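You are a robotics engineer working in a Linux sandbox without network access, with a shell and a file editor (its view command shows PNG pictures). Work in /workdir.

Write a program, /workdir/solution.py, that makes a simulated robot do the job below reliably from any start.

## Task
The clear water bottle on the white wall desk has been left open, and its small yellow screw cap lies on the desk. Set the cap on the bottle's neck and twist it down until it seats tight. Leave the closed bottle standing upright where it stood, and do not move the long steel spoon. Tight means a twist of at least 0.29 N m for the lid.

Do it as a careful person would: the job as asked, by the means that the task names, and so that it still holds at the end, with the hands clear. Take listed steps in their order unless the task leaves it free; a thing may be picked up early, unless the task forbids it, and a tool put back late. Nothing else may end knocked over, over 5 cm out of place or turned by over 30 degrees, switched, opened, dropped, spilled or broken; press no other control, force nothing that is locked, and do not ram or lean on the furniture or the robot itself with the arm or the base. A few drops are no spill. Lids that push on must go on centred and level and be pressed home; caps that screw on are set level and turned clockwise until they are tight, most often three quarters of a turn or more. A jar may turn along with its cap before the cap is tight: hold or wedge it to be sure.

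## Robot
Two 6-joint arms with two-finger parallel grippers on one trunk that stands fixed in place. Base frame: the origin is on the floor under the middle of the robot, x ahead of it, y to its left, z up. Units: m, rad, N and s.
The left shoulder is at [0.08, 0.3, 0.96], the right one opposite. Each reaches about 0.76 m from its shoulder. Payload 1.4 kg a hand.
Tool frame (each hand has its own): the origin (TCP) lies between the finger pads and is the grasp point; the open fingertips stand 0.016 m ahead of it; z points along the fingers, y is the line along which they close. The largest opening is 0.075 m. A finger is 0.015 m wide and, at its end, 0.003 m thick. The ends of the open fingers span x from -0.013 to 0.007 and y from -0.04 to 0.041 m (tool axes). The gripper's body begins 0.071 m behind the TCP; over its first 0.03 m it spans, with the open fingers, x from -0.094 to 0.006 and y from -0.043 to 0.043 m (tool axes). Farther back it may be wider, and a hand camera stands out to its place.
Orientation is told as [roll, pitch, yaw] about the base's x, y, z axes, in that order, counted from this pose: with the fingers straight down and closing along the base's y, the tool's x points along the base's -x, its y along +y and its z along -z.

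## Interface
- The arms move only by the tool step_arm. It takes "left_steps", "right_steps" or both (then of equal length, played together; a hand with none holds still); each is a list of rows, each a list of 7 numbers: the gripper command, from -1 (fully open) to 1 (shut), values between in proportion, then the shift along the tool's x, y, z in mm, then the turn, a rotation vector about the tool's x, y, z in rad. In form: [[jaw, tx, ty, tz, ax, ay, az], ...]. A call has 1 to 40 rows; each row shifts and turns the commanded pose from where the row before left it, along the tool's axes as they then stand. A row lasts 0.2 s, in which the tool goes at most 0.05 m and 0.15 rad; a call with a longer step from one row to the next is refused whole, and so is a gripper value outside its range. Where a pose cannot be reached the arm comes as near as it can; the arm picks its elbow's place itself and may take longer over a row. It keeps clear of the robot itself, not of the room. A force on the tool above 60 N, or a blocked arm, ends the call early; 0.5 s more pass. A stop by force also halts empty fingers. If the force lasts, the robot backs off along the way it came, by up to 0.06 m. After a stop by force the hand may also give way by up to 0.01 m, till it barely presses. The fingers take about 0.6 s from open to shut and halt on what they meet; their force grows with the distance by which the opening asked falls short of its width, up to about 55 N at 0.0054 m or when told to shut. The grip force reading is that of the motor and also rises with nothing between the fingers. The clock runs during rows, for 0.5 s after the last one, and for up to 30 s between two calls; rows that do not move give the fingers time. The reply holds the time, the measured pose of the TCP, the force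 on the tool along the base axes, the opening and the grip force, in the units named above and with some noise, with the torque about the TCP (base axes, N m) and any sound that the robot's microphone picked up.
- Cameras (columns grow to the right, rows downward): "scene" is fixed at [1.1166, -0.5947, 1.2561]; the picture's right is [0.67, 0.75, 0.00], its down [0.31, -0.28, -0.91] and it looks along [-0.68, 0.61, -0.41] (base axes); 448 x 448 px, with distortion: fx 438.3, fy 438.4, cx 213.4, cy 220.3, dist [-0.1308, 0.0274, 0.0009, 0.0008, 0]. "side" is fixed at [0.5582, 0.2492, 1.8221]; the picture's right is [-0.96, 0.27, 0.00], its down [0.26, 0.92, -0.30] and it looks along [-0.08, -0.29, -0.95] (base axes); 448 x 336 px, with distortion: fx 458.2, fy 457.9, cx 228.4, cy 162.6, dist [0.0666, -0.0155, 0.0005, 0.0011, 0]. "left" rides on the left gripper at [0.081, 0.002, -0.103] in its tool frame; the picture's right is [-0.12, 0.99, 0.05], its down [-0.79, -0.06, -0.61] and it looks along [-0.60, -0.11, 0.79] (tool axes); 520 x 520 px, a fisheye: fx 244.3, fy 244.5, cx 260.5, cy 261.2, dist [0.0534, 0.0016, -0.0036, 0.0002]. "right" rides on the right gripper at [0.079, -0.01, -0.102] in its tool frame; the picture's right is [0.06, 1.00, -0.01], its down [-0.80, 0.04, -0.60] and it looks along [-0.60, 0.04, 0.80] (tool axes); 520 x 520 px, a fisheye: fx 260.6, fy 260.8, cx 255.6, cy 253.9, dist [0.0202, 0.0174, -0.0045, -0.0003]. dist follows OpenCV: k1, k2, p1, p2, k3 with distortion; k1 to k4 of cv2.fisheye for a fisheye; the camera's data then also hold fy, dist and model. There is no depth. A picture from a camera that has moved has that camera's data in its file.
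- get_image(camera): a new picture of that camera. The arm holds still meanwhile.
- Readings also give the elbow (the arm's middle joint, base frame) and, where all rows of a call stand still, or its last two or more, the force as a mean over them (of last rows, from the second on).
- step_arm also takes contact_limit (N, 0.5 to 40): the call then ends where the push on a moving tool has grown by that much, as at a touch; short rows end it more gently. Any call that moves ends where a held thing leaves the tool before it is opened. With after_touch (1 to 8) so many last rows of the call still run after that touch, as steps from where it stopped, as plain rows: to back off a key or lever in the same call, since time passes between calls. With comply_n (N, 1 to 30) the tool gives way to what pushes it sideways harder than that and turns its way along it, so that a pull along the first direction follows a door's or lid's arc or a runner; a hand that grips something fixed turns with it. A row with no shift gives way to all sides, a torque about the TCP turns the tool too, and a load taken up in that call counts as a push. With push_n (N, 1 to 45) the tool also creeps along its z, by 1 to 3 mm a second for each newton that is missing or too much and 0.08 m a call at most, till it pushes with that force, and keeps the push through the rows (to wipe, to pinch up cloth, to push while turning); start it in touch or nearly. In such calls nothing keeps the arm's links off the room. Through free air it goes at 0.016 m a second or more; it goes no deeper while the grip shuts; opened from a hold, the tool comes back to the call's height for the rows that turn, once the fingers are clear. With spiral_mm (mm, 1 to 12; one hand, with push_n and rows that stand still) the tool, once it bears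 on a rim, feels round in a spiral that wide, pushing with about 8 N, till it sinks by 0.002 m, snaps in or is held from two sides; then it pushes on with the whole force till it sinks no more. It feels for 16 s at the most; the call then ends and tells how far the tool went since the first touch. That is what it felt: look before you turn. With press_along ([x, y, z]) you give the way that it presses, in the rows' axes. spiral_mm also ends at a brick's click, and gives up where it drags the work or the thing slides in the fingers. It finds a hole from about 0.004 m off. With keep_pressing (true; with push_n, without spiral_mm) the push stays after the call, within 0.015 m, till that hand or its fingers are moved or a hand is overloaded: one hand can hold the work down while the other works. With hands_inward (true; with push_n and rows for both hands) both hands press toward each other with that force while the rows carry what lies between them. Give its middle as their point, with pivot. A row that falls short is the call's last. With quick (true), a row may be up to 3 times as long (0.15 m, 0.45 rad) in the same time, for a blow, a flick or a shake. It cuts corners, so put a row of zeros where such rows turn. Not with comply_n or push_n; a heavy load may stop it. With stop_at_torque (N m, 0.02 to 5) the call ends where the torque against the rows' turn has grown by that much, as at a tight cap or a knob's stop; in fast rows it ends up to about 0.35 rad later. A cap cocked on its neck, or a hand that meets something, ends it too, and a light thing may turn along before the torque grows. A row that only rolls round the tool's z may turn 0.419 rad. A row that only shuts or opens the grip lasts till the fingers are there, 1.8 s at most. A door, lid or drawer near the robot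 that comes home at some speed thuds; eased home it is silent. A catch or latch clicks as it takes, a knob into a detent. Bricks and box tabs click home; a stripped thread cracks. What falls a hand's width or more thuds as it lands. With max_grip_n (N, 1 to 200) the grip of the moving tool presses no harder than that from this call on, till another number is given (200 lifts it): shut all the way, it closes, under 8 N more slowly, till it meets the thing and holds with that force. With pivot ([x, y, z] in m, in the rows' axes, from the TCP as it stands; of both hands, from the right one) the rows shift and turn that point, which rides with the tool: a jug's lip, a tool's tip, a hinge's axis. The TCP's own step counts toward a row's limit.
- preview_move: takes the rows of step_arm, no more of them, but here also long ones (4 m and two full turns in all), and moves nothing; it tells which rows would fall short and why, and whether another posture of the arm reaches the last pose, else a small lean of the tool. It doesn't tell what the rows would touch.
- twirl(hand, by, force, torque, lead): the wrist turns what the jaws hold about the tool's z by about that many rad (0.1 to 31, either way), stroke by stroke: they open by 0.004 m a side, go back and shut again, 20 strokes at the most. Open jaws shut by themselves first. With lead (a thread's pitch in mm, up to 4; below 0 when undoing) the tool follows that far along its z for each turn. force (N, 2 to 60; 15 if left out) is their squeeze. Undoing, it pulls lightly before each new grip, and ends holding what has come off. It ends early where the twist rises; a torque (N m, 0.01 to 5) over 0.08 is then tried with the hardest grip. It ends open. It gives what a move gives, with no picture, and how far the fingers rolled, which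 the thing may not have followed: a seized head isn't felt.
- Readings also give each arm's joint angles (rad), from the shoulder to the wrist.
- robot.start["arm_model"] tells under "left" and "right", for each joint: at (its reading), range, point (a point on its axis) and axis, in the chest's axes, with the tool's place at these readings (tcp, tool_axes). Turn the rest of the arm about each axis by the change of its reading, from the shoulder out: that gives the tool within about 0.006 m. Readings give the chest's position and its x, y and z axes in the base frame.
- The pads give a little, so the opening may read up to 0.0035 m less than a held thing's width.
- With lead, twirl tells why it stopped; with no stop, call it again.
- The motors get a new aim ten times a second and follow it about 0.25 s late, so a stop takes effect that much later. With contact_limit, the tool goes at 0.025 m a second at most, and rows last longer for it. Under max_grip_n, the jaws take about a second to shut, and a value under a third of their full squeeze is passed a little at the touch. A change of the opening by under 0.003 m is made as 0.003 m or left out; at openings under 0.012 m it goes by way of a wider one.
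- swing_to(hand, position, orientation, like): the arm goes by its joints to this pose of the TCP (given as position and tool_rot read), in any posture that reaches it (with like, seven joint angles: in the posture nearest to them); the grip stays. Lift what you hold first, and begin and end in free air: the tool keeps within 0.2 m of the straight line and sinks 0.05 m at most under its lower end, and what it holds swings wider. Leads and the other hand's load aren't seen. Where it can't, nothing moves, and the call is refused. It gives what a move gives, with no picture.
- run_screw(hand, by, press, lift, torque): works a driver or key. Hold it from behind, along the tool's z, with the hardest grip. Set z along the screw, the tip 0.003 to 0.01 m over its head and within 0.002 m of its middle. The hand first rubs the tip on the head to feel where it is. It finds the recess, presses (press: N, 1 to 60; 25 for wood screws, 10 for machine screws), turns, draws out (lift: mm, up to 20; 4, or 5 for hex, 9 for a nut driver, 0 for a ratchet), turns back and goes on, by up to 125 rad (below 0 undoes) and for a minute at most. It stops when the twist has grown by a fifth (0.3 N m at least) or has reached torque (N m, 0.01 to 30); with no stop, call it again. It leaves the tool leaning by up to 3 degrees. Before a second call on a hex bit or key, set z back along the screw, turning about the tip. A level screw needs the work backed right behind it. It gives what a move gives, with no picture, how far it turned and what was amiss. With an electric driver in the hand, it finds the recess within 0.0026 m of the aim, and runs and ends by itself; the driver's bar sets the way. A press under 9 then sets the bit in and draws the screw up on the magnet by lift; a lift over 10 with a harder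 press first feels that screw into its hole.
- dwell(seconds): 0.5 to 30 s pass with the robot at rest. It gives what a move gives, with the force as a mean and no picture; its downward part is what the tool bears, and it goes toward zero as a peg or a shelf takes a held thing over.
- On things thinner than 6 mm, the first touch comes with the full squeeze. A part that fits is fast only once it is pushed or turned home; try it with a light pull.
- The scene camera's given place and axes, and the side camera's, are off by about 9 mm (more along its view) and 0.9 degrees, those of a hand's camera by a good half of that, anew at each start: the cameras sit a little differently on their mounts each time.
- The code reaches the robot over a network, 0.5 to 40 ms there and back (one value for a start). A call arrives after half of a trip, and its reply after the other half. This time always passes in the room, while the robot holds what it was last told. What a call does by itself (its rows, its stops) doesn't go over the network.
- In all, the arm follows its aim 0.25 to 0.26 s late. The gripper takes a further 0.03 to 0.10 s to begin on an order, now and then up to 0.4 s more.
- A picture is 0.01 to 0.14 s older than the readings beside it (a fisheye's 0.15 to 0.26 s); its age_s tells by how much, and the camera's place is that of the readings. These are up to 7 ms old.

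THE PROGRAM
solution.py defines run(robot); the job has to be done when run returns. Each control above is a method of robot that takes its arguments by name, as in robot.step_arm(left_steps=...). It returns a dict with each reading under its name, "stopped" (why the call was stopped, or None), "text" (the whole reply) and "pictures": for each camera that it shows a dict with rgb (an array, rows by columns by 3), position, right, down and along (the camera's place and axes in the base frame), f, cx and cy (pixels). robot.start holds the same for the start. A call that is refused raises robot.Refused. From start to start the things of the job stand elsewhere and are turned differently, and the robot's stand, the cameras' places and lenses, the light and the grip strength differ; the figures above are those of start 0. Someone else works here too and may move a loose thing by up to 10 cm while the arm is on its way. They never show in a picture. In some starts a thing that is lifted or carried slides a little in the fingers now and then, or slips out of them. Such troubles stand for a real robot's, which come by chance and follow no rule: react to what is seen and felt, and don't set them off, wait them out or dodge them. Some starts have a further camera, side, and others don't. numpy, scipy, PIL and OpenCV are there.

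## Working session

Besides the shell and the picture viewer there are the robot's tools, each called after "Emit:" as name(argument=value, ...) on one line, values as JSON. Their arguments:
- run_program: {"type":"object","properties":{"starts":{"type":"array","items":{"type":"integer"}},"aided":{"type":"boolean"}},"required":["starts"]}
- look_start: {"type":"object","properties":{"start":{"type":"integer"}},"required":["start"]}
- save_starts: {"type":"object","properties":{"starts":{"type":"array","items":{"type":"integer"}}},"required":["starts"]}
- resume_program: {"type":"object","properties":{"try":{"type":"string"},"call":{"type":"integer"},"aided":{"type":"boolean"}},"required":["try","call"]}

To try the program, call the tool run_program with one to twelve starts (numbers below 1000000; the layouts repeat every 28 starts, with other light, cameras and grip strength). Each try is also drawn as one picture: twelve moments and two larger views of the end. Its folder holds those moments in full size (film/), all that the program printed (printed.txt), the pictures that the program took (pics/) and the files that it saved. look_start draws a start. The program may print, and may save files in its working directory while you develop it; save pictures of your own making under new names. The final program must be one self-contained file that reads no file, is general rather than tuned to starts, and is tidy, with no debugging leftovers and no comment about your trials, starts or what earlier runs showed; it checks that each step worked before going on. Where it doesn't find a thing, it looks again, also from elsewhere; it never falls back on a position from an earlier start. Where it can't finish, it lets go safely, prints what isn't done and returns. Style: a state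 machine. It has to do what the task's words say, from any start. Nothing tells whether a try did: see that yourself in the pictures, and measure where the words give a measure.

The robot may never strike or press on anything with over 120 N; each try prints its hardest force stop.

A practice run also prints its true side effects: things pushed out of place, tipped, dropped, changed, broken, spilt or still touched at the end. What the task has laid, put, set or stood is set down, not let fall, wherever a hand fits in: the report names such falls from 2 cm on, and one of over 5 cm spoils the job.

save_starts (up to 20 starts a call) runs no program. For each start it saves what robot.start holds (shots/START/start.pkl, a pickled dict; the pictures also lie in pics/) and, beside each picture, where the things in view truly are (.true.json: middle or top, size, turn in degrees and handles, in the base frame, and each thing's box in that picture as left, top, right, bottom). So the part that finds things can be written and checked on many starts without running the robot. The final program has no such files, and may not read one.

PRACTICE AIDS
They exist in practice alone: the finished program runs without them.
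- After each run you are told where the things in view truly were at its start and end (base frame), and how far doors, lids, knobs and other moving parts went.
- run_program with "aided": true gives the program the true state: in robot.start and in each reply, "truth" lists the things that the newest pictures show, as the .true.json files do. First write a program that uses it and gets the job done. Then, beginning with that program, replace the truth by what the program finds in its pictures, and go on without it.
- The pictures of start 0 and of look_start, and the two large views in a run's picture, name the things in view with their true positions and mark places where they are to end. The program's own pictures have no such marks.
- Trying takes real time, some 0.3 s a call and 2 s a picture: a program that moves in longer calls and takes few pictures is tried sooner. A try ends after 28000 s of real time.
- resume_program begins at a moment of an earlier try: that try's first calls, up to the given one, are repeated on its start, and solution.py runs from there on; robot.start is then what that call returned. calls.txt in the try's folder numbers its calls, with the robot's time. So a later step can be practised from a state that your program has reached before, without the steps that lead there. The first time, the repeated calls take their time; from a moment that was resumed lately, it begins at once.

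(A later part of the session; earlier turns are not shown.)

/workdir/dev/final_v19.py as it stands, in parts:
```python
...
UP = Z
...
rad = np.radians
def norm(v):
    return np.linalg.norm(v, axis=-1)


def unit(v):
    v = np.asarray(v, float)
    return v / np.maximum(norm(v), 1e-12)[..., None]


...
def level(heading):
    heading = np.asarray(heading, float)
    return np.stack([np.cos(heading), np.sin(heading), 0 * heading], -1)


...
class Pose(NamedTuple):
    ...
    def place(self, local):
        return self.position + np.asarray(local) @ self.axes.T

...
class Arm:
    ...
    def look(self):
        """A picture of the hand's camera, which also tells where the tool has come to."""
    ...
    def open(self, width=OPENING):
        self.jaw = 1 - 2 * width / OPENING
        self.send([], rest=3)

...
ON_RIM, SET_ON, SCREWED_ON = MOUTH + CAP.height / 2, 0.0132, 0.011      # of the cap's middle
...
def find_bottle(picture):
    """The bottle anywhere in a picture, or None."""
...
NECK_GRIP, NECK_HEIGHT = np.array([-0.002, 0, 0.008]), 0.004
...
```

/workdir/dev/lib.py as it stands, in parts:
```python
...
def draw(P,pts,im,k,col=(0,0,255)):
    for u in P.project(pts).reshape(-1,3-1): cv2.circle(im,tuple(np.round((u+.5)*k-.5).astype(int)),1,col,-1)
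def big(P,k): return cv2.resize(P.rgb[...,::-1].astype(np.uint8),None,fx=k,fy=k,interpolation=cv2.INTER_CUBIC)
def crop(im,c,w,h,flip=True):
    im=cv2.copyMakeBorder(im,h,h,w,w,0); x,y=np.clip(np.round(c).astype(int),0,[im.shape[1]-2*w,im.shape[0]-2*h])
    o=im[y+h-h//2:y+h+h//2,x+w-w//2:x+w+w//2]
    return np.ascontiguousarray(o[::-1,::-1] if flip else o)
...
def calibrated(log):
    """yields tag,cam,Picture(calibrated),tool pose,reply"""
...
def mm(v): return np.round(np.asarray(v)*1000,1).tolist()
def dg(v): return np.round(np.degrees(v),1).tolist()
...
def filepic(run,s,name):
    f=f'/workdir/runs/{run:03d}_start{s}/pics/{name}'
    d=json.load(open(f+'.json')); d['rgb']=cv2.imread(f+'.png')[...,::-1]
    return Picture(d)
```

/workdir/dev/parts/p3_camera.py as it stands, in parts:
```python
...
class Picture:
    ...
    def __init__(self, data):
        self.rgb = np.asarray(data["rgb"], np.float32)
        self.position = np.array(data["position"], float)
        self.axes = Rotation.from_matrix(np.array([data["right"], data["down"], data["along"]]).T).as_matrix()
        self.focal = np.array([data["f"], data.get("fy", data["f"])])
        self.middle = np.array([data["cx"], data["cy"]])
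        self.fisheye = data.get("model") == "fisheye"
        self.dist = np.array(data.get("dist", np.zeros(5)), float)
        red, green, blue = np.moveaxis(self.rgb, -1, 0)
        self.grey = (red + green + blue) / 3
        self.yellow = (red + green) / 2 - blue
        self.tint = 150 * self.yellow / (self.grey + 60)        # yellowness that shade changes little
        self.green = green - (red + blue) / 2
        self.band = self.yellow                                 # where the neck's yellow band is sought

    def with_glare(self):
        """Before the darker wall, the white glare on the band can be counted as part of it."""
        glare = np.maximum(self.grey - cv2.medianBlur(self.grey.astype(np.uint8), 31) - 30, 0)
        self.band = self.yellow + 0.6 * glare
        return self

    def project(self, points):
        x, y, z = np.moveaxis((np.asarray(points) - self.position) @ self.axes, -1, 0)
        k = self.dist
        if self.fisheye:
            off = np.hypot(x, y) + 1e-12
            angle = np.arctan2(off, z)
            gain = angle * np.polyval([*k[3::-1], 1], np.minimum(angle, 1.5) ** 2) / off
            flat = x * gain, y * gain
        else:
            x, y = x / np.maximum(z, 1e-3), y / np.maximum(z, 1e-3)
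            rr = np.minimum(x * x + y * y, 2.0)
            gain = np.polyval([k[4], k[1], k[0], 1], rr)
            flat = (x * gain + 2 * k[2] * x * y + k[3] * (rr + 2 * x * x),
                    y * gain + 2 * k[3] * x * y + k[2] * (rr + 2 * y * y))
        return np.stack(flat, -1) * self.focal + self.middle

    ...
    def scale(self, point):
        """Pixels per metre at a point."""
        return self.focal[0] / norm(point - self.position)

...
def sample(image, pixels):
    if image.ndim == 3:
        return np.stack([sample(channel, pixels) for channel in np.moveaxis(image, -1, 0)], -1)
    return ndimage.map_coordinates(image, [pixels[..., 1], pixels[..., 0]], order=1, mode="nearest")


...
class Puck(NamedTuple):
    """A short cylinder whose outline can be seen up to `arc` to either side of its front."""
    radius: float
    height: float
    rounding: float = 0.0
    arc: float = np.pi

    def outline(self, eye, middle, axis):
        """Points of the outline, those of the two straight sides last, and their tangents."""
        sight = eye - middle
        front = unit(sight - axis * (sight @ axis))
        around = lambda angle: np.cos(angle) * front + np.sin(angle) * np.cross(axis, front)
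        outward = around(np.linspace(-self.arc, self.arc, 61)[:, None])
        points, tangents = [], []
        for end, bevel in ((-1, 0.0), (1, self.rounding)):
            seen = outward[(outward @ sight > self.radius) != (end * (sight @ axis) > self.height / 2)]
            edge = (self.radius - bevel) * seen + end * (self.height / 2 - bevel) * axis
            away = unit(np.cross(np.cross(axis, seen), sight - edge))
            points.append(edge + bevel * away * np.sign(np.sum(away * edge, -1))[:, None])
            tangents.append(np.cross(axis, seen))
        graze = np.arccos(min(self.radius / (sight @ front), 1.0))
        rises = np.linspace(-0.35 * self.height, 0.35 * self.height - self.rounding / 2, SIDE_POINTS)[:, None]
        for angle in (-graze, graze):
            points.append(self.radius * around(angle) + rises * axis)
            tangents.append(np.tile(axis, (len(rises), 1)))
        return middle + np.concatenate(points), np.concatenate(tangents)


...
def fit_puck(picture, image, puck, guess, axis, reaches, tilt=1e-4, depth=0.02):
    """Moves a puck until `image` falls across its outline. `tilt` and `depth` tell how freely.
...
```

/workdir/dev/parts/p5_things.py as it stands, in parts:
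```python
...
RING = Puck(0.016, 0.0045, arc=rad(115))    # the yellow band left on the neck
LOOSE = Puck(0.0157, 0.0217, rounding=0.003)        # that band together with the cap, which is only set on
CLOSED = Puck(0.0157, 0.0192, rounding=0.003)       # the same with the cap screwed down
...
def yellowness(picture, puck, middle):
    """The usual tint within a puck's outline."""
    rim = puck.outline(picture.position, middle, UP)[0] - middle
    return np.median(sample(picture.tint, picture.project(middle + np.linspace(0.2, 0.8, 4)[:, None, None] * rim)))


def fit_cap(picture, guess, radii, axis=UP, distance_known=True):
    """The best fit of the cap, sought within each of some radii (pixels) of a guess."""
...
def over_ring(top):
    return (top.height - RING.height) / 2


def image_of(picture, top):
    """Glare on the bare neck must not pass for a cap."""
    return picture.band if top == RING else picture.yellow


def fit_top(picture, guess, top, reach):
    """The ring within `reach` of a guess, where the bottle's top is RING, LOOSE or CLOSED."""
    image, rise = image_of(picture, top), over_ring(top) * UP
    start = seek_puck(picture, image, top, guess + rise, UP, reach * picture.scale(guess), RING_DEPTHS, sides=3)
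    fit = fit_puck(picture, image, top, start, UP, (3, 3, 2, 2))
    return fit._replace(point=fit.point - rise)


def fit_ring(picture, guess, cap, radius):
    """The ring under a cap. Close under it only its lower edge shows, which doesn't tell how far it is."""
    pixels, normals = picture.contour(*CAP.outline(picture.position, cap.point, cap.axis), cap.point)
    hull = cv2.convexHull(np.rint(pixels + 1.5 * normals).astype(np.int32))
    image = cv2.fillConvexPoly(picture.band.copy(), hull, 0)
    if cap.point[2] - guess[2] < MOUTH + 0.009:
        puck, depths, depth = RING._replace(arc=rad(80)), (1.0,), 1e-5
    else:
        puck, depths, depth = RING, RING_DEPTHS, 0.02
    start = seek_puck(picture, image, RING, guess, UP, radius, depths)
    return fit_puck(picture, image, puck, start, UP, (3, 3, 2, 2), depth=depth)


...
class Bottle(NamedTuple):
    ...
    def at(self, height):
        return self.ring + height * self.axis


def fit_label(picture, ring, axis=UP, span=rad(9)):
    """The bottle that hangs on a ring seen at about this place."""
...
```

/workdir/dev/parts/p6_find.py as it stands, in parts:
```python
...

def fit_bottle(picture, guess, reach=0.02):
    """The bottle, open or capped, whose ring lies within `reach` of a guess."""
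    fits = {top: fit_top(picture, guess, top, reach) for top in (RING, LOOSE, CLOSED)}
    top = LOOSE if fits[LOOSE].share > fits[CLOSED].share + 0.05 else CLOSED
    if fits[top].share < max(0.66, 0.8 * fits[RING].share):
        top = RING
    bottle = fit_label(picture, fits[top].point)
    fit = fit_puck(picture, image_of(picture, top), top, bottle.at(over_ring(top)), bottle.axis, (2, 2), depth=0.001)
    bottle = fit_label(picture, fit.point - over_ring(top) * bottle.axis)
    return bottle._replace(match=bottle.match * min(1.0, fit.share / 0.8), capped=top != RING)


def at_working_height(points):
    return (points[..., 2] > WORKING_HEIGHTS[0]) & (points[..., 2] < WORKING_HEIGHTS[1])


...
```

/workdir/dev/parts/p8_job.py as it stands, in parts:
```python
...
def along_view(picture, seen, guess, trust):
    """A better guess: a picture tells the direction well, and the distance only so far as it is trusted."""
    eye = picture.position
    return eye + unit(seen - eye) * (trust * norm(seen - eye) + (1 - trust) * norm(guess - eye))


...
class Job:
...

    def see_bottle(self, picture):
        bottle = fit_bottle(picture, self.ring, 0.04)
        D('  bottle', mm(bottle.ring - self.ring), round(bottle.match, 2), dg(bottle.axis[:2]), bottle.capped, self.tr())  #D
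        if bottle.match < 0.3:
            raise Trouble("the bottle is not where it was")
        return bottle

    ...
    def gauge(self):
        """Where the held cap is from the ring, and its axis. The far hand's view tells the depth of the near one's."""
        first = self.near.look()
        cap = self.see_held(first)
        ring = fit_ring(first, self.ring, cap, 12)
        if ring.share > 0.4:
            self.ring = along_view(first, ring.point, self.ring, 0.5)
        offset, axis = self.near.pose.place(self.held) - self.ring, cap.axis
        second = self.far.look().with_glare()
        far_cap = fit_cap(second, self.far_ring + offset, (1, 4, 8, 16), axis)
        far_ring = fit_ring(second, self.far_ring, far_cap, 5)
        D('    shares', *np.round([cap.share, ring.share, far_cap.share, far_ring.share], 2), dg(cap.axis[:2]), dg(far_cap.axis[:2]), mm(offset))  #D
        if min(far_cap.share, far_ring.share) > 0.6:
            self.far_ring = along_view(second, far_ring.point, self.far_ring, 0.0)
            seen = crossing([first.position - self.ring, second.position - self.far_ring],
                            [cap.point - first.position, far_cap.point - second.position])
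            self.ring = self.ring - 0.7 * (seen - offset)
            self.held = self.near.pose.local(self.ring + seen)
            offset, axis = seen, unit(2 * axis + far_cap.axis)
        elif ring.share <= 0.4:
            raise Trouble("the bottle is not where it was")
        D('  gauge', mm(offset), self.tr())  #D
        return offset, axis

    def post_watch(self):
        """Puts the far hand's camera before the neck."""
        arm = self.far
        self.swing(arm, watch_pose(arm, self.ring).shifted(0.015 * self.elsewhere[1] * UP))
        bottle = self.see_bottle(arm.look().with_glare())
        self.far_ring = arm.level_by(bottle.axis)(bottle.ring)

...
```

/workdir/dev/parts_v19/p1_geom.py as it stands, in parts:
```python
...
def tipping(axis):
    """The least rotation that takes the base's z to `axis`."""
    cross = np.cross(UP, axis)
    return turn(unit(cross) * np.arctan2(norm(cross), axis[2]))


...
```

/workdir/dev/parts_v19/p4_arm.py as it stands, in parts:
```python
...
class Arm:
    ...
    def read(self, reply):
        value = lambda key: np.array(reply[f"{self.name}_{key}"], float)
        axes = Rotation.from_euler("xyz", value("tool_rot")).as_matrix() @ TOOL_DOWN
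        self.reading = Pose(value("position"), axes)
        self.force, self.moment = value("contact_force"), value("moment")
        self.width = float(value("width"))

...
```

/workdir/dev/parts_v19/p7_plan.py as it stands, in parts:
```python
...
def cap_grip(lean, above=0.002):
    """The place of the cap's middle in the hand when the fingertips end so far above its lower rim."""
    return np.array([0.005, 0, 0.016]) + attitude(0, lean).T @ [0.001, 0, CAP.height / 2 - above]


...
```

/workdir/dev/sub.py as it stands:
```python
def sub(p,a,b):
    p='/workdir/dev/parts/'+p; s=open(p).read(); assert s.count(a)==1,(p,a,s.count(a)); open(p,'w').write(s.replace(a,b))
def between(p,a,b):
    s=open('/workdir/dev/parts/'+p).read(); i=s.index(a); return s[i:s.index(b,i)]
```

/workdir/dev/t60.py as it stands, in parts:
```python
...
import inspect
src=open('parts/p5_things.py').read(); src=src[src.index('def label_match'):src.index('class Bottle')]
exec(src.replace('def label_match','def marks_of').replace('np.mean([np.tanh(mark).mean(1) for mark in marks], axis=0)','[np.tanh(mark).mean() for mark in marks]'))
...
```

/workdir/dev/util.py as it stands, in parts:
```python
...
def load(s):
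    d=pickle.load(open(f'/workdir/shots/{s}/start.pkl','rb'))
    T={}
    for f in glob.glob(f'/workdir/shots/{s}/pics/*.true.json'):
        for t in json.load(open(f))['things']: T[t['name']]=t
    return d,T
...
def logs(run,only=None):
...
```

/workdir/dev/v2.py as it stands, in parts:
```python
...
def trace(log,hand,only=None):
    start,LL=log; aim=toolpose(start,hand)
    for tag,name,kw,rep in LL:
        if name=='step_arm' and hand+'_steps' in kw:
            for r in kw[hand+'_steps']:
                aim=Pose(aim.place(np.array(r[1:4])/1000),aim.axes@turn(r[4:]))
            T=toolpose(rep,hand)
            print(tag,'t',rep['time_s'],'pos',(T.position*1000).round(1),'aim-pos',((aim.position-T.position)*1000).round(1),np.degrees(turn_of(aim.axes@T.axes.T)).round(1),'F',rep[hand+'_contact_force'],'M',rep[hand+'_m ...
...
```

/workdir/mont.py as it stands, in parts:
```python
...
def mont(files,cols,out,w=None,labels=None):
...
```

```bash
cd /workdir/dev; cp -r parts parts_v20a; python - <<'E'
from sub import *
sub('p3_camera.py',between('p3_camera.py',"        self.band = self.yellow   ","    def project"),"        self.bright = np.minimum(red, green)\n\n")
sub('p5_things.py',between('p5_things.py',"def image_of","def fit_top"),'''def yellow_near(picture, point):
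    """The picture's yellowness. Glare whitens yellow, so what outshines a point's surroundings counts too."""
    around = picture.project(point) + 0.035 * picture.scale(point) * level(rad(np.arange(0, 360, 6)))[:, :2]
    bright, yellow = (np.percentile(sample(image, around), 65) for image in (picture.bright, picture.yellow))
    return np.maximum(picture.yellow, yellow + np.minimum(1.5 * (picture.bright - bright - 12), 80))


''')
sub('p5_things.py',"image, rise = image_of(picture, top), over_ring(top) * UP","image, rise = yellow_near(picture, guess), over_ring(top) * UP")
sub('p5_things.py',"picture.band.copy()","yellow_near(picture, guess)")
sub('p6_find.py',between('p6_find.py',"def fit_bottle","def at_working_height"),'''def fit_bottle(picture, guess, reach=0.02, capped=None):
    """The bottle whose ring lies within `reach` of a guess. Unless it is told, it finds whether the cap is on."""
    fits = {top: fit_top(picture, guess, top, reach) for top in (RING, LOOSE, CLOSED)}
    top = LOOSE if fits[LOOSE].share > fits[CLOSED].share + 0.05 else CLOSED
    if capped is None:
        capped = fits[top].share > max(0.7, 0.8 * fits[RING].share)
    top = top if capped else RING
    bottle = fit_label(picture, fits[top].point)
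    middle = bottle.at(over_ring(top))
    fit = fit_puck(picture, yellow_near(picture, middle), top, middle, bottle.axis, (2, 2), depth=0.001)
    bottle = fit_label(picture, fit.point - over_ring(top) * bottle.axis)
    return bottle._replace(match=bottle.match * min(1.0, fit.share / 0.8), capped=capped)


''')
sub('p8_job.py',"self.far.look().with_glare()","self.far.look()")
sub('p8_job.py',"self.see_bottle(arm.look().with_glare())","self.see_bottle(arm.look(), self.capped)")
sub('p8_job.py',"""    def see_bottle(self, picture):
        bottle = fit_bottle(picture, self.ring, 0.04)""","""    def see_bottle(self, picture, capped=None):
        bottle = fit_bottle(picture, self.ring, 0.04, capped)""")
E
cat > t68.py <<'E'
import os; os.environ['OMP_NUM_THREADS']=os.environ['OPENBLAS_NUM_THREADS']='1'
from lib import *
import final_v19 as O
from multiprocessing import Pool
cv2.setNumThreads(1)
S=[x for x in pickle.load(open('near.pkl','rb')) if x[3]=='study']; W=pickle.load(open('watch2.pkl','rb'))
def one(x):
    rng=np.random.default_rng(x[1]); known=None
    if len(x)==3:
        P=filepic(*x); g=P.position+0.24*unit(P.axes[:,2]*[1,1,0])-0.02*UP; g=along_view(P,fit_top(P,g,RING,0.05).point,g,0)+rng.normal(size=3)*0.01; kind=2; known=False
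    else: P=filepic(*x[:3]); g=Pose(*x[6:]).place(0.135*Z); kind=int(x[4])
    o=O.fit_bottle(P,g,0.04); b=fit_bottle(P,g,0.04,known)
    return [kind,o.capped,b.capped,o.match,b.match,1000*(norm(b.ring-P.position)-norm(o.ring-P.position)),norm(P.project(b.ring)-P.project(o.ring)),np.degrees(norm(b.axis-o.axis)),1000*norm(b.ring-P.position)]
if __name__=='__main__':
    J=S+[(*k,L[0]) for k,L in W.items()]
    R=np.array(Pool(2).map(one,J),float); pickle.dump((J,R),open('t68.pkl','wb'))
    for kind in range(3):
        I=np.flatnonzero(R[:,0]==kind); r=R[I]; print('kind',kind,len(r),'capped old/new',r[:,1:3].sum(0)); print(np.percentile(r[:,3:],[0,2,10,50,90,98,100],axis=0).round(2))
        for i in {*I[np.argsort(-np.abs(r[:,5]))[:4]],*I[np.argsort(r[:,4])[:3]]}: print('  ',J[i][:3],R[i,1:].round(2))
E
time python t68.py
```

```text
kind 0 235 capped old/new [0. 0.]
[[  0.56   0.57  -6.23   0.     0.   227.99]
 [  0.59   0.6   -1.73   0.     0.   233.42]
 [  0.64   0.64  -0.68   0.     0.   236.79]
 [  0.75   0.75   0.     0.     0.   248.84]
 [  0.81   0.81   0.37   0.39   0.29 256.8 ]
 [  0.84   0.84   1.74   0.8    0.52 263.7 ]
 [  0.91   0.91   2.61   1.43   0.81 268.86]]
   (34, 830835, '017_left') [  0.     0.     0.75   0.74  -6.23   1.43   0.81 265.49]
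   (23, 925739, '017_left') [  0.     0.     0.56   0.57  -0.65   0.19   0.14 261.39]
   (23, 948557, '018_left') [  0.     0.     0.68   0.68   2.61   0.36   0.58 260.32]
   (30, 2827, '017_left') [  0.     0.     0.57   0.57   0.02   0.     0.   253.45]
   (33, 830835, '017_left') [  0.     0.     0.77   0.76  -3.65   0.84   0.5  268.86]
   (18, 84, '017_left') [  0.     0.     0.57   0.57   0.     0.     0.   250.62]
   (31, 5608, '056_left') [  0.     0.     0.72   0.7   -3.31   1.16   0.07 247.41]
kind 1 134 capped old/new [130. 134.]
[[  0.43   0.6  -31.03   0.     0.   234.8 ]
 [  0.45   0.61 -18.88   0.     0.   241.43]
 [  0.62   0.66  -5.95   0.     0.   243.28]
 [  0.74   0.75   0.     0.01   0.02 252.93]
 [  0.81   0.81   1.09   1.11   0.64 262.58]
 [  0.85   0.85   1.81  12.89   9.14 268.54]
 [  0.9    0.9    2.77  13.93  12.94 270.78]]
   (34, 542679, '277_left') [  0.     1.     0.45   0.77 -17.64  12.56   8.25 247.08]
   (34, 542679, '317_left') [  0.     1.     0.43   0.75 -22.23  13.75  11.34 244.68]
   (34, 542679, '371_left') [  0.     1.     0.43   0.75 -21.29  13.93  10.86 242.56]
   (34, 542679, '392_left') [  0.     1.     0.43   0.69 -31.03  13.55  12.94 242.81]
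   (18, 108, '262_right') [  1.     1.     0.61   0.61   0.12   0.03   0.14 257.09]
   (23, 925739, '250_left') [  1.     1.     0.6    0.6    1.24   0.16   0.42 269.02]
   (24, 323876, '260_left') [  1.     1.     0.6    0.6    0.     0.     0.   254.86]
kind 2 114 capped old/new [0. 0.]
[[  0.23   0.24 -60.37   0.01   0.   229.89]
 [  0.33   0.34  -6.93   0.06   0.06 234.88]
 [  0.44   0.47  -4.19   0.12   0.19 238.7 ]
 [  0.59   0.6   -0.4    0.39   1.1  245.64]
 [  0.7    0.71   5.46   1.43   2.41 250.08]
 [  0.81   0.77   8.17   2.73   4.49 253.06]
 [  0.86   0.84   9.77   3.86   8.01 254.88]]
   (21, 187, '078_right') [  0.     0.     0.23   0.46 -60.37   3.86   8.01 236.77]
   (23, 670864, '069_right') [  0.     0.     0.56   0.33   6.81   1.89   4.19 248.49]
   (23, 925739, '040_right') [  0.     0.     0.46   0.58   8.66   1.78   3.71 249.84]
   (32, 168569, '083_right') [  0.     0.     0.46   0.24  -2.04   1.37   2.26 236.84]
   (32, 709494, '039_right') [  0.     0.     0.57   0.57   8.63   1.69   3.5  249.07]
   (16, 66, '071_right') [  0.     0.     0.33   0.26   0.37   0.82   0.78 236.43]
   (25, 29834, '116_right') [  0.     0.     0.55   0.55   9.77   1.69   4.1  241.98]
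real	3m13.257s
user	5m59.672s
sys	0m17.510s
```

```bash
cd /workdir/dev; grep -n "def truth_line" -A14 logwrap.py | cut -c1-220; cat > t69.py <<'E'
from lib import *
J,R=pickle.load(open('t68.pkl','rb')); I=np.flatnonzero(R[:,0]==2); I=I[np.argsort(R[I,4])[:6]]
ims=[];lab=[]
for i in I:
    P=filepic(*J[i]); g=P.position+0.24*unit(P.axes[:,2]*[1,1,0])-0.02*UP; g=along_view(P,fit_top(P,g,RING,0.05).point,g,0); f=fit_top(P,g,RING,0.02); b=fit_label(P,f.point)
    f2=fit_puck(P,yellow_near(P,b.ring),RING,b.ring,b.axis,(2,2),depth=0.001)
    print(J[i],round(f.share,2),mm(norm(f.point-P.position)),round(b.match,2),mm(norm(b.ring-P.position)),dg(b.axis[:2]),round(f2.share,2))
    im=big(P,6); draw(P,RING.outline(P.position,f.point,UP)[0],im,6); c=P.project(f.point)*6
    ims.append(crop(im,c,320,200)); lab.append(J[i][1])
    y=cv2.resize(np.clip(yellow_near(P,g),0,255).astype(np.uint8),None,fx=6,fy=6,interpolation=cv2.INTER_CUBIC); ims.append(crop(cv2.cvtColor(y,cv2.COLOR_GRAY2BGR),c,320,200)); lab.append('')
mont(ims,4,'/workdir/m1.png',labels=lab)
E
python t69.py
```

```text
25:def truth_line(robot):
26-    T=robot.truth()
27-    if 'lid' not in T or 'water bottle' not in T: return ''
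28-    l,b=T['lid'],T['water bottle']; d=np.array(l['centre'])-b['centre']
29-    return 'T: b%s t%s y%s | lid%s t%s y%s'%(mm(b['centre']),b.get('tilt'),b.get('yaw'),mm(d-[0,0,0.0925]),l.get('tilt'),l.get('yaw'))
(32, 168569, '083_right') 0.89 249.1 0.48 236.7 [-0.9, -2.9] 0.36
(16, 66, '071_right') 0.85 248.5 0.4 236.2 [-0.8, -5.5] 0.48
(23, 670864, '069_right') 0.88 251.9 0.59 239.2 [-1.6, -5.0] 0.42
(16, 65, '071_right') 0.86 265.1 0.49 251.0 [-1.1, -3.8] 0.47
(33, 632953, '074_right') 0.73 256.0 0.51 242.9 [-5.1, -3.2] 0.55
(28, 1403, '040_right') 0.53 253.5 0.58 253.5 [-4.1, -1.0] 0.77
```

View /workdir/m1.png

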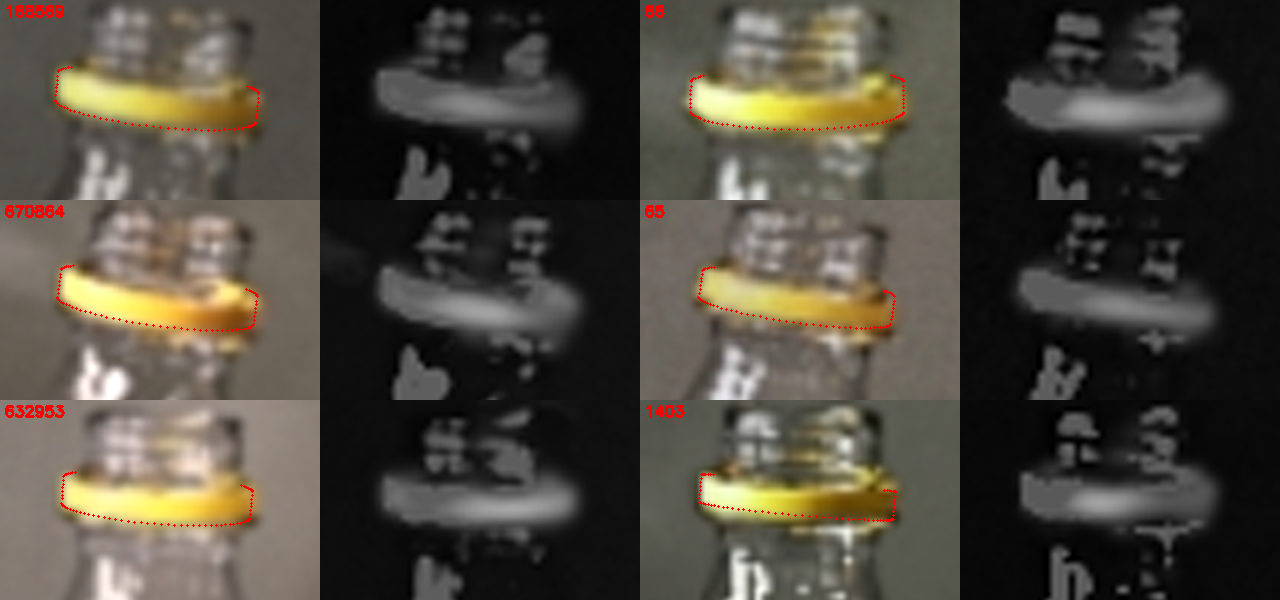

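```bash
cd /workdir/dev; python - <<'E'
from sub import *
sub('p3_camera.py',"""            seen = outward[(outward @ sight > self.radius) != (end * (sight @ axis) > self.height / 2)]
""","""            faces = end * (sight @ axis) > self.height / 2 or end == 1 and self.arc < np.pi
            seen = outward[(outward @ sight > self.radius) != faces]
""")
sub('p3_camera.py','''    """A short cylinder whose outline can be seen up to `arc` to either side of its front."""
''','''    """A short cylinder. One round the neck shows up to `arc` from its front, and has no clear upper edge there."""
''')
E
cat > t70.py <<'E'
import os; os.environ['OMP_NUM_THREADS']=os.environ['OPENBLAS_NUM_THREADS']='1'
from lib import *
import lib, re, final_v19 as O
from multiprocessing import Pool
cv2.setNumThreads(1)
J=sorted((int(d.split('/')[-1][:3]),int(d.split('_start')[1])) for d in glob.glob('/workdir/runs/0*_start*') if os.path.exists(d+'/part0000.pkl') and d.split('/')[-1][1:3] in ('16','17','18','28','34'))
yn=lib.yellow_near
V=[lambda P,g:P.yellow.copy(),lambda P,g:P.yellow+0.6*np.maximum(P.grey-cv2.medianBlur(P.grey.astype(np.uint8),31)-30,0),yn]
def one(j):
    run,s=j; near='right' if s%28==24 else 'left'; fr=None; R=[]
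    T_=[np.array(eval(m))/1000 for m in re.findall(r'gauge.*lid(\[.*?\])',open(f'/workdir/runs/{run:03d}_start{s}/trace.txt').read())]; k=0
    for n,(tag,c,P,T,rep) in enumerate(calibrated(logs(run,s)[s])):
        if tag not in('bring_cap','seat_cap') or k>=len(T_): continue
        lib.yellow_near=yn
        if c==near:
            lean=np.arccos(-T.axes[2,2]); cap=fit_cap(P,T.place(cap_grip(lean)),(6,16))
            if fr is None: continue
            g=cap.point-T_[k]; rr=12; true=T_[k]
        else:
            if fr is None:
                b=fit_bottle(P,P.position+0.24*unit(P.axes[:,2]*[1,1,0])-0.02*UP,0.05,False); rot=tipping(b.axis).T; fr=P.position+rot@(b.ring-P.position); continue
            P.axes=rot@P.axes; true=T_[k]; k+=1
            cap=fit_cap(P,fr+true,(1,4,8,16)); g=fr; rr=5
        ray=unit(g-P.position); side=unit(np.cross(ray,UP)); up=np.cross(side,ray); row=[]
        for v in [None,*V]:
            if v: lib.yellow_near=v
            f=(fit_ring if v else O.fit_ring)(P,g,cap,rr); ring=along_view(P,f.point,g,0)
            e=along_view(P,cap.point,ring+true,0)-ring-true
            row.append([1000*e@side*(1 if near=='left' else -1),1000*e@up,f.share,c==near,1000*true[2],run,s])
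        R.append(row)
    return R
if __name__=='__main__':
    R=np.array(sum(Pool(2).map(one,J),[]),float); pickle.dump(R,open('t70.pkl','wb'))
    for near in (1,0):
      for hi in (1,0):
        r=R[(R[:,0,3]==near)&((R[:,0,4]>17)==hi)]; print('near',near,'high',hi,len(r))
        for v in range(4):
            p=lambda c,q,d=1:np.percentile(r[:,v,c],q).round(d)
            print('  ',v,'side',p(0,[0,5,50,95,100]),r[:,v,0].std().round(2),'up',p(1,[0,5,50,95,100]),'share',p(2,[0,2,10,50],2))
E
time python t70.py
```

```text
near 1 high 1 226
   0 side [-3.6 -2.   0.4  2.   2.8] 1.21 up [-4.4 -1.7 -0.9  0.1 10.6] share [0.52 0.57 0.68 0.89]
   1 side [-3.6 -2.   0.4  2.   2.8] 1.21 up [-4.4 -1.7 -0.9  0.  10.6] share [0.52 0.58 0.68 0.89]
   2 side [-3.6 -1.9  0.4  2.   2.5] 1.17 up [-3.6 -1.8 -1.   0.  10.5] share [0.45 0.5  0.74 0.89]
   3 side [-3.6 -1.9  0.4  2.   2.8] 1.21 up [-2.9 -1.8 -0.9  0.  10.6] share [0.53 0.58 0.71 0.89]
near 1 high 0 47
   0 side [-1.2 -0.5  1.5  3.6  4.7] 1.29 up [-3.1 -2.3 -1.2 -0.2  8.6] share [0.26 0.37 0.61 0.79]
   1 side [-1.2 -0.5  1.5  3.6  4.7] 1.29 up [-3.1 -2.3 -1.2 -0.2  8.6] share [0.26 0.37 0.61 0.79]
   2 side [-1.1 -0.4  1.5  3.3  4.7] 1.27 up [-3.2 -2.3 -1.2 -0.3  8.5] share [0.44 0.45 0.63 0.79]
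   3 side [-1.1 -0.5  1.5  3.7  4.7] 1.28 up [-3.2 -2.3 -1.3 -0.4  8.6] share [0.45 0.48 0.64 0.79]
near 0 high 1 226
   0 side [-8.4 -0.6  0.3  1.2  1.5] 0.84 up [-5.1 -1.8 -0.5  0.7 10. ] share [0.62 0.67 0.78 0.92]
   1 side [-8.4 -0.6  0.3  1.2  1.5] 0.84 up [-5.1 -1.8 -0.5  0.7 10. ] share [0.62 0.67 0.79 0.93]
   2 side [-8.5 -0.8  0.1  1.   1.3] 0.83 up [-4.9 -1.9 -0.6  0.7 10.1] share [0.71 0.75 0.78 0.9 ]
   3 side [-7.9 -0.6  0.3  1.3  1.7] 0.85 up [-4.1 -1.8 -0.5  0.7 10.7] share [0.56 0.61 0.7  0.86]
near 0 high 0 47
   0 side [-2.7 -2.5 -0.8  0.2  0.4] 0.77 up [-3.1 -2.6 -0.9  0.5  8.6] share [0.7  0.75 0.79 1.  ]
   1 side [-2.7 -2.5 -0.8  0.2  0.4] 0.77 up [-3.1 -2.6 -0.9  0.5  8.6] share [0.7  0.75 0.79 1.  ]
   2 side [-3.3 -2.8 -1.1  0.1  0.2] 0.83 up [-3.2 -2.7 -1.   0.3  8.5] share [0.84 0.84 0.86 0.99]
   3 side [-2.7 -2.2 -0.7  0.2  0.5] 0.76 up [-3.2 -2.4 -0.9  0.5  8.7] share [0.67 0.7  0.76 0.89]
real	0m58.554s
user	1m46.781s
sys	0m6.672s
```

```bash
cd /workdir/dev; python - <<'E'
from sub import *
sub('p5_things.py',"""    return np.maximum(picture.yellow, yellow + np.minimum(1.5 * (picture.bright - bright - 12), 80))
""","""    glare = (picture.bright - bright - 12) / max(255 - bright, 75)
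    return np.maximum(picture.yellow, yellow + 115 * glare)
""")
E
python t70.py | grep -v '^   [12] '; python t68.py
```

```text
near 1 high 1 226
   0 side [-3.6 -2.   0.4  2.   2.8] 1.21 up [-4.4 -1.7 -0.9  0.1 10.6] share [0.52 0.57 0.68 0.89]
   3 side [-3.6 -1.9  0.4  2.   2.8] 1.21 up [-2.9 -1.8 -0.9  0.1 10.6] share [0.53 0.59 0.7  0.89]
near 1 high 0 47
   0 side [-1.2 -0.5  1.5  3.6  4.7] 1.29 up [-3.1 -2.3 -1.2 -0.2  8.6] share [0.26 0.37 0.61 0.79]
   3 side [-1.1 -0.4  1.5  3.7  4.7] 1.29 up [-3.2 -2.3 -1.3 -0.4  8.5] share [0.45 0.48 0.64 0.79]
near 0 high 1 226
   0 side [-4.5 -1.5  0.3  1.2  1.5] 0.96 up [-2.8 -2.3 -0.7  1.  11.8] share [0.55 0.61 0.71 0.9 ]
   3 side [-3.9 -0.8  0.2  1.1  1.7] 0.65 up [-2.8 -2.3 -0.7  0.8 11.8] share [0.62 0.72 0.79 0.92]
near 0 high 0 47
   0 side [-2.7 -2.4 -0.9  0.3  0.7] 0.8 up [-3.1 -2.7 -1.   0.6 10.7] share [0.64 0.71 0.82 0.97]
   3 side [-3.1 -2.6 -1.  -0.   0.7] 0.84 up [-3.2 -2.8 -1.   0.5 10.7] share [0.85 0.85 0.87 0.99]
kind 0 235 capped old/new [0. 0.]
[[  0.56   0.57  -5.78   0.     0.   227.76]
 [  0.59   0.59  -2.18   0.     0.   233.65]
 [  0.64   0.64  -0.97   0.     0.   236.66]
 [  0.75   0.75   0.     0.     0.   248.58]
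 [  0.81   0.82   0.16   0.52   0.23 256.8 ]
 [  0.84   0.84   1.12   0.94   0.52 263.7 ]
 [  0.91   0.91   2.25   1.52   0.79 268.14]]
   (34, 830835, '017_left') [  0.     0.     0.75   0.75  -5.78   1.52   0.66 265.94]
   (23, 925739, '017_left') [  0.     0.     0.56   0.57  -0.67   0.2    0.14 261.38]
   (30, 2827, '017_left') [  0.     0.     0.57   0.57   0.02   0.     0.   253.45]
   (33, 830835, '017_left') [  0.     0.     0.77   0.76  -4.37   1.06   0.64 268.14]
   (18, 84, '017_left') [  0.     0.     0.57   0.57   0.     0.     0.   250.62]
   (31, 5608, '056_left') [  0.     0.     0.72   0.71  -3.58   1.13   0.11 247.14]
   (30, 2814, '017_left') [  0.     0.     0.82   0.82  -2.43   0.55   0.42 241.89]
kind 1 134 capped old/new [130. 134.]
[[  0.43   0.6  -31.04   0.     0.   234.87]
 [  0.45   0.61 -18.87   0.     0.   241.34]
 [  0.62   0.66  -5.32   0.     0.   243.77]
 [  0.74   0.75   0.     0.01   0.   253.04]
 [  0.81   0.81   1.15   1.07   0.72 262.59]
 [  0.85   0.85   1.91  12.89   9.14 267.64]
 [  0.9    0.9    2.34  13.92  12.94 270.67]]
   (34, 542679, '277_left') [  0.     1.     0.45   0.77 -17.63  12.56   8.25 247.09]
   (34, 542679, '317_left') [  0.     1.     0.43   0.75 -22.21  13.74  11.34 244.71]
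   (34, 542679, '371_left') [  0.     1.     0.43   0.75 -21.28  13.92  10.86 242.57]
   (34, 542679, '392_left') [  0.     1.     0.43   0.69 -31.04  13.54  12.94 242.8 ]
   (18, 108, '262_right') [  1.     1.     0.61   0.61   0.06   0.02   0.   257.04]
   (23, 925739, '250_left') [  1.     1.     0.6    0.6    1.42   0.18   0.51 269.2 ]
   (24, 323876, '260_left') [  1.     1.     0.6    0.6    0.     0.     0.   254.86]
kind 2 114 capped old/new [0. 0.]
[[  0.23   0.37 -55.57   0.     0.   232.6 ]
 [  0.33   0.43  -8.69   0.     0.   234.89]
 [  0.44   0.46  -2.57   0.01   0.   238.7 ]
 [  0.59   0.59   0.     0.1    0.32 245.17]
 [  0.7    0.7    1.79   0.91   2.35 250.63]
 [  0.81   0.8    5.41   2.54   4.91 252.95]
 [  0.86   0.88   7.07   3.34   8.01 256.  ]]
   (28, 1403, '040_right') [  0.     0.     0.42   0.46  -9.13   0.23   8.01 242.93]
   (17, 81, '068_right') [  0.     0.     0.41   0.4   -0.34   0.89   0.62 240.13]
   (23, 661520, '071_right') [  0.     0.     0.64   0.65  -9.86   1.6    3.76 236.56]
   (23, 925739, '040_right') [  0.     0.     0.46   0.42   1.58   0.31   1.06 242.77]
   (28, 1416, '069_right') [  0.     0.     0.34   0.49  -7.42   1.47   5.25 242.29]
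   (16, 66, '071_right') [  0.     0.     0.33   0.37   5.63   0.92   3.96 241.69]
   (21, 187, '078_right') [  0.     0.     0.23   0.45 -55.57   3.34   5.97 241.57]
```

```bash
cd /workdir/dev; cat > t71.py <<'E'
import os; os.environ['OMP_NUM_THREADS']=os.environ['OPENBLAS_NUM_THREADS']='1'
from lib import *
import final_v19 as O
from multiprocessing import Pool
cv2.setNumThreads(1)
A=pickle.load(open('near.pkl','rb')); S=[]
for i,x in enumerate(A):
    if x[3] not in('shift_bottle','put_back') or x[5]<0.02: continue
    j=i
    while j<len(A) and A[j][:2]==x[:2] and A[j][3]==x[3] and A[j][5]>0.06: j+=1
    y=x if j==i else A[j-1]
    S.append((x,Pose(*y[6:]).place(NECK_GRIP)-(SCREWED_ON if x[4] else NECK_HEIGHT)*UP))
def one(a):
    x,g=a; P=filepic(*x[:3]); t=CLOSED if x[4] else RING; reach=0.012 if x[5]<0.06 else 0.02
    o=O.fit_top(P,g,O.CLOSED if x[4] else O.RING,reach); f=fit_top(P,g,t,reach)
    return [2*x[4]+(x[5]<0.06),o.share,f.share,1000*(norm(f.point-P.position)-norm(o.point-P.position)),1000*norm(along_view(P,f.point,g,0)-along_view(P,o.point,g,0)),1000*norm(along_view(P,o.point,g,0)-g),1000*norm(along_view(P,f.point,g,0)-g)]
if __name__=='__main__':
    R=np.array(Pool(2).map(one,S),float)
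    for kind in range(4):
        I=np.flatnonzero(R[:,0]==kind); r=R[I]; print('kind',kind,len(r)); print(np.percentile(r[:,1:],[0,2,10,50,90,98,100],axis=0).round(2))
        for i in {*I[np.argsort(-r[:,4])[:3]],*I[np.argsort(r[:,2])[:2]]}: print('  ',S[i][0][:3],R[i,1:].round(2))
E
time python t71.py
cat > t72.py <<'E'
import os; os.environ['OMP_NUM_THREADS']=os.environ['OPENBLAS_NUM_THREADS']='1'
from lib import *
import final_v19 as O
from multiprocessing import Pool
cv2.setNumThreads(1)
S=[x for x in pickle.load(open('near.pkl','rb')) if x[3]=='survey']
S=[x for i,x in enumerate(S) if x[4] or i%2==0]
def one(x):
    P=filepic(*x[:3]); o=O.find_bottle(P); b=find_bottle(P)
    return [x[4],o.capped if o else -1,b.capped if b else -1,o.match if o else 0,b.match if b else 0,1000*norm(o.ring-b.ring) if o and b else 0]
if __name__=='__main__':
    R=np.array(Pool(2).map(one,S),float); print(len(R),'found',(R[:,1:3]>=0).sum(0),'right',(R[:,1:3]==R[:,:1]).sum(0)); print(np.percentile(R[:,3:],[0,2,10,50,90,98,100],axis=0).round(2))
    for i in np.flatnonzero((R[:,1]!=R[:,2])|(R[:,5]>10)|(R[:,2]==1-R[:,0])): print(S[i][:3],R[i].round(2))
E
time python t72.py
```

```text
kind 0 368
[[ 0.42  0.4  -7.88  0.    0.19  0.28]
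 [ 0.58  0.5  -1.87  0.    0.89  0.92]
 [ 0.71  0.64 -0.28  0.    1.78  1.79]
 [ 0.93  0.92  0.    0.03  4.1   4.02]
 [ 1.    1.    0.63  0.57  7.77  7.73]
 [ 1.    1.    2.1   2.26 10.4  10.29]
 [ 1.    1.    4.54  3.27 16.18 14.97]]
   (30, 2823, '027_left') [0.7  0.5  1.25 2.99 5.76 4.04]
   (27, 57, '048_left') [0.73 0.4  0.27 2.33 1.78 1.14]
   (27, 57, '057_left') [0.71 0.42 0.4  2.85 0.79 2.56]
   (27, 23, '023_left') [0.78 0.45 4.54 3.27 3.13 6.37]
   (27, 23, '028_left') [0.74 0.54 1.37 3.18 5.77 5.23]
kind 1 384
[[  0.3    0.37 -10.53   0.     0.27   0.27]
 [  0.39   0.42  -5.8    0.     0.6    0.61]
 [  0.63   0.51  -1.21   0.     1.24   1.18]
 [  0.73   0.7    0.     0.04   3.92   3.87]
 [  0.78   0.78   0.91   1.39   7.65   7.65]
 [  0.82   0.82   3.82   3.7    9.77   9.28]
 [  0.92   0.92   5.14   4.02  11.39  11.39]]
   (31, 5623, '040_left') [0.71 0.42 5.14 4.02 5.33 7.49]
   (31, 5623, '050_left') [0.7  0.38 4.   3.92 5.36 7.46]
   (31, 5623, '054_left') [0.71 0.4  4.02 3.93 5.34 7.41]
   (31, 5623, '061_left') [0.73 0.4  3.88 4.01 5.37 7.48]
   (27, 68, '035_left') [0.37 0.37 0.   0.   3.93 3.93]
kind 2 111
[[ 0.44  0.44 -3.19  0.    0.73  0.72]
 [ 0.55  0.6  -0.41  0.    0.86  0.86]
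 [ 0.77  0.75 -0.16  0.    1.68  1.68]
 [ 0.99  0.96  0.01  0.02  4.33  4.36]
 [ 1.    1.    0.54  0.14  7.29  7.29]
 [ 1.    1.    2.26  0.38  9.4   9.41]
 [ 1.    1.    3.21  0.62 14.35 14.34]]
   (17, 81, '318_left') [0.9  0.96 2.62 0.38 8.82 8.73]
   (28, 1423, '297_left') [ 0.44  0.44 -3.19  0.62  3.66  4.24]
   (28, 1423, '303_left') [ 0.49  0.51 -1.65  0.25  4.01  4.  ]
   (17, 74, '280_left') [1.   0.97 3.21 0.41 5.25 5.14]
kind 3 92
[[ 0.52  0.59 -4.91  0.    1.07  0.88]
 [ 0.55  0.6  -0.88  0.    1.26  1.05]
 [ 0.64  0.67 -0.37  0.    1.57  1.57]
 [ 0.88  0.86  0.    0.04  4.08  4.06]
 [ 0.96  0.96  0.32  0.2   6.95  6.94]
 [ 0.99  0.99  1.15  0.28  8.32  8.32]
 [ 1.    1.    1.5   0.72  8.39  8.38]]
   (28, 1423, '307_left') [ 0.56  0.6  -4.91  0.72  4.47  4.4 ]
   (28, 1423, '313_left') [ 0.55  0.59 -0.64  0.09  4.57  4.6 ]
   (17, 83, '308_left') [0.82 0.79 1.5  0.31 1.36 1.05]
   (28, 1412, '333_left') [ 0.62  0.6  -0.09  0.28  3.97  3.73]
   (34, 830835, '330_left') [ 0.78  0.59 -0.42  0.14  6.95  6.84]
191 found [165 174] right [164 173]
[[ 0.    0.    0.  ]
 [ 0.    0.    0.  ]
 [ 0.    0.51  0.  ]
 [ 0.67  0.68  0.66]
 [ 0.79  0.8   3.83]
 [ 0.83  0.84  8.36]
 [ 0.87  0.87 10.88]]
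(16, 65, '209_left') [ 1.    1.    1.    0.68  0.68 10.09]
(16, 66, '005_left') [ 0.    0.    0.    0.73  0.73 10.88]
(30, 2819, '005_left') [0.  1.  1.  0.6 0.6 0. ]
(34, 542679, '251_left') [ 1.  -1.   1.   0.   0.8  0. ]
(34, 542679, '268_left') [ 1.   -1.    1.    0.    0.65  0.  ]
(34, 542679, '273_left') [ 1.  -1.   1.   0.   0.7  0. ]
(34, 542679, '324_left') [ 1.   -1.    1.    0.    0.77  0.  ]
(34, 542679, '329_left') [ 1.   -1.    1.    0.    0.65  0.  ]
(34, 542679, '331_left') [ 1.  -1.   1.   0.   0.7  0. ]
(34, 542679, '341_left') [ 1.   -1.    1.    0.    0.79  0.  ]
(34, 542679, '369_left') [ 1.   -1.    1.    0.    0.72  0.  ]
(34, 542679, '387_left') [ 1.   -1.    1.    0.    0.72  0.  ]
real	1m25.890s
user	2m43.421s
sys	0m4.632s

real	4m32.333s
user	8m54.386s
sys	0m2.378s
```

```bash
cd /workdir/dev; cat > t73.py <<'E'
from t71 import *
ims=[];lab=[]
for x,g in S:
    if x[:3] not in [(30,2823,'027_left'),(27,57,'048_left'),(27,23,'023_left'),(31,5623,'040_left'),(28,1423,'297_left'),(27,68,'035_left')]: continue
    P=filepic(*x[:3]); t=CLOSED if x[4] else RING; f=fit_top(P,g,t,0.02); o=O.fit_top(P,g,O.CLOSED if x[4] else O.RING,0.02); k=2
    im=big(P,k); c=P.project(f.point)*k
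    for q,col in((f,(0,0,255)),(o,(255,0,0))): draw(P,t.outline(P.position,q.point+over_ring(t)*UP,UP)[0][::2],im,k,col)
    ims.append(crop(im,c,320,280)); lab.append(x[1])
    y=cv2.resize(np.clip(yellow_near(P,g),0,255).astype(np.uint8),None,fx=k,fy=k,interpolation=cv2.INTER_CUBIC); ims.append(crop(cv2.cvtColor(y,cv2.COLOR_GRAY2BGR),c,320,280)); lab.append('')
mont(ims,4,'/workdir/m1.png',labels=lab)
E
python t73.py
```

```text
(no output)
```

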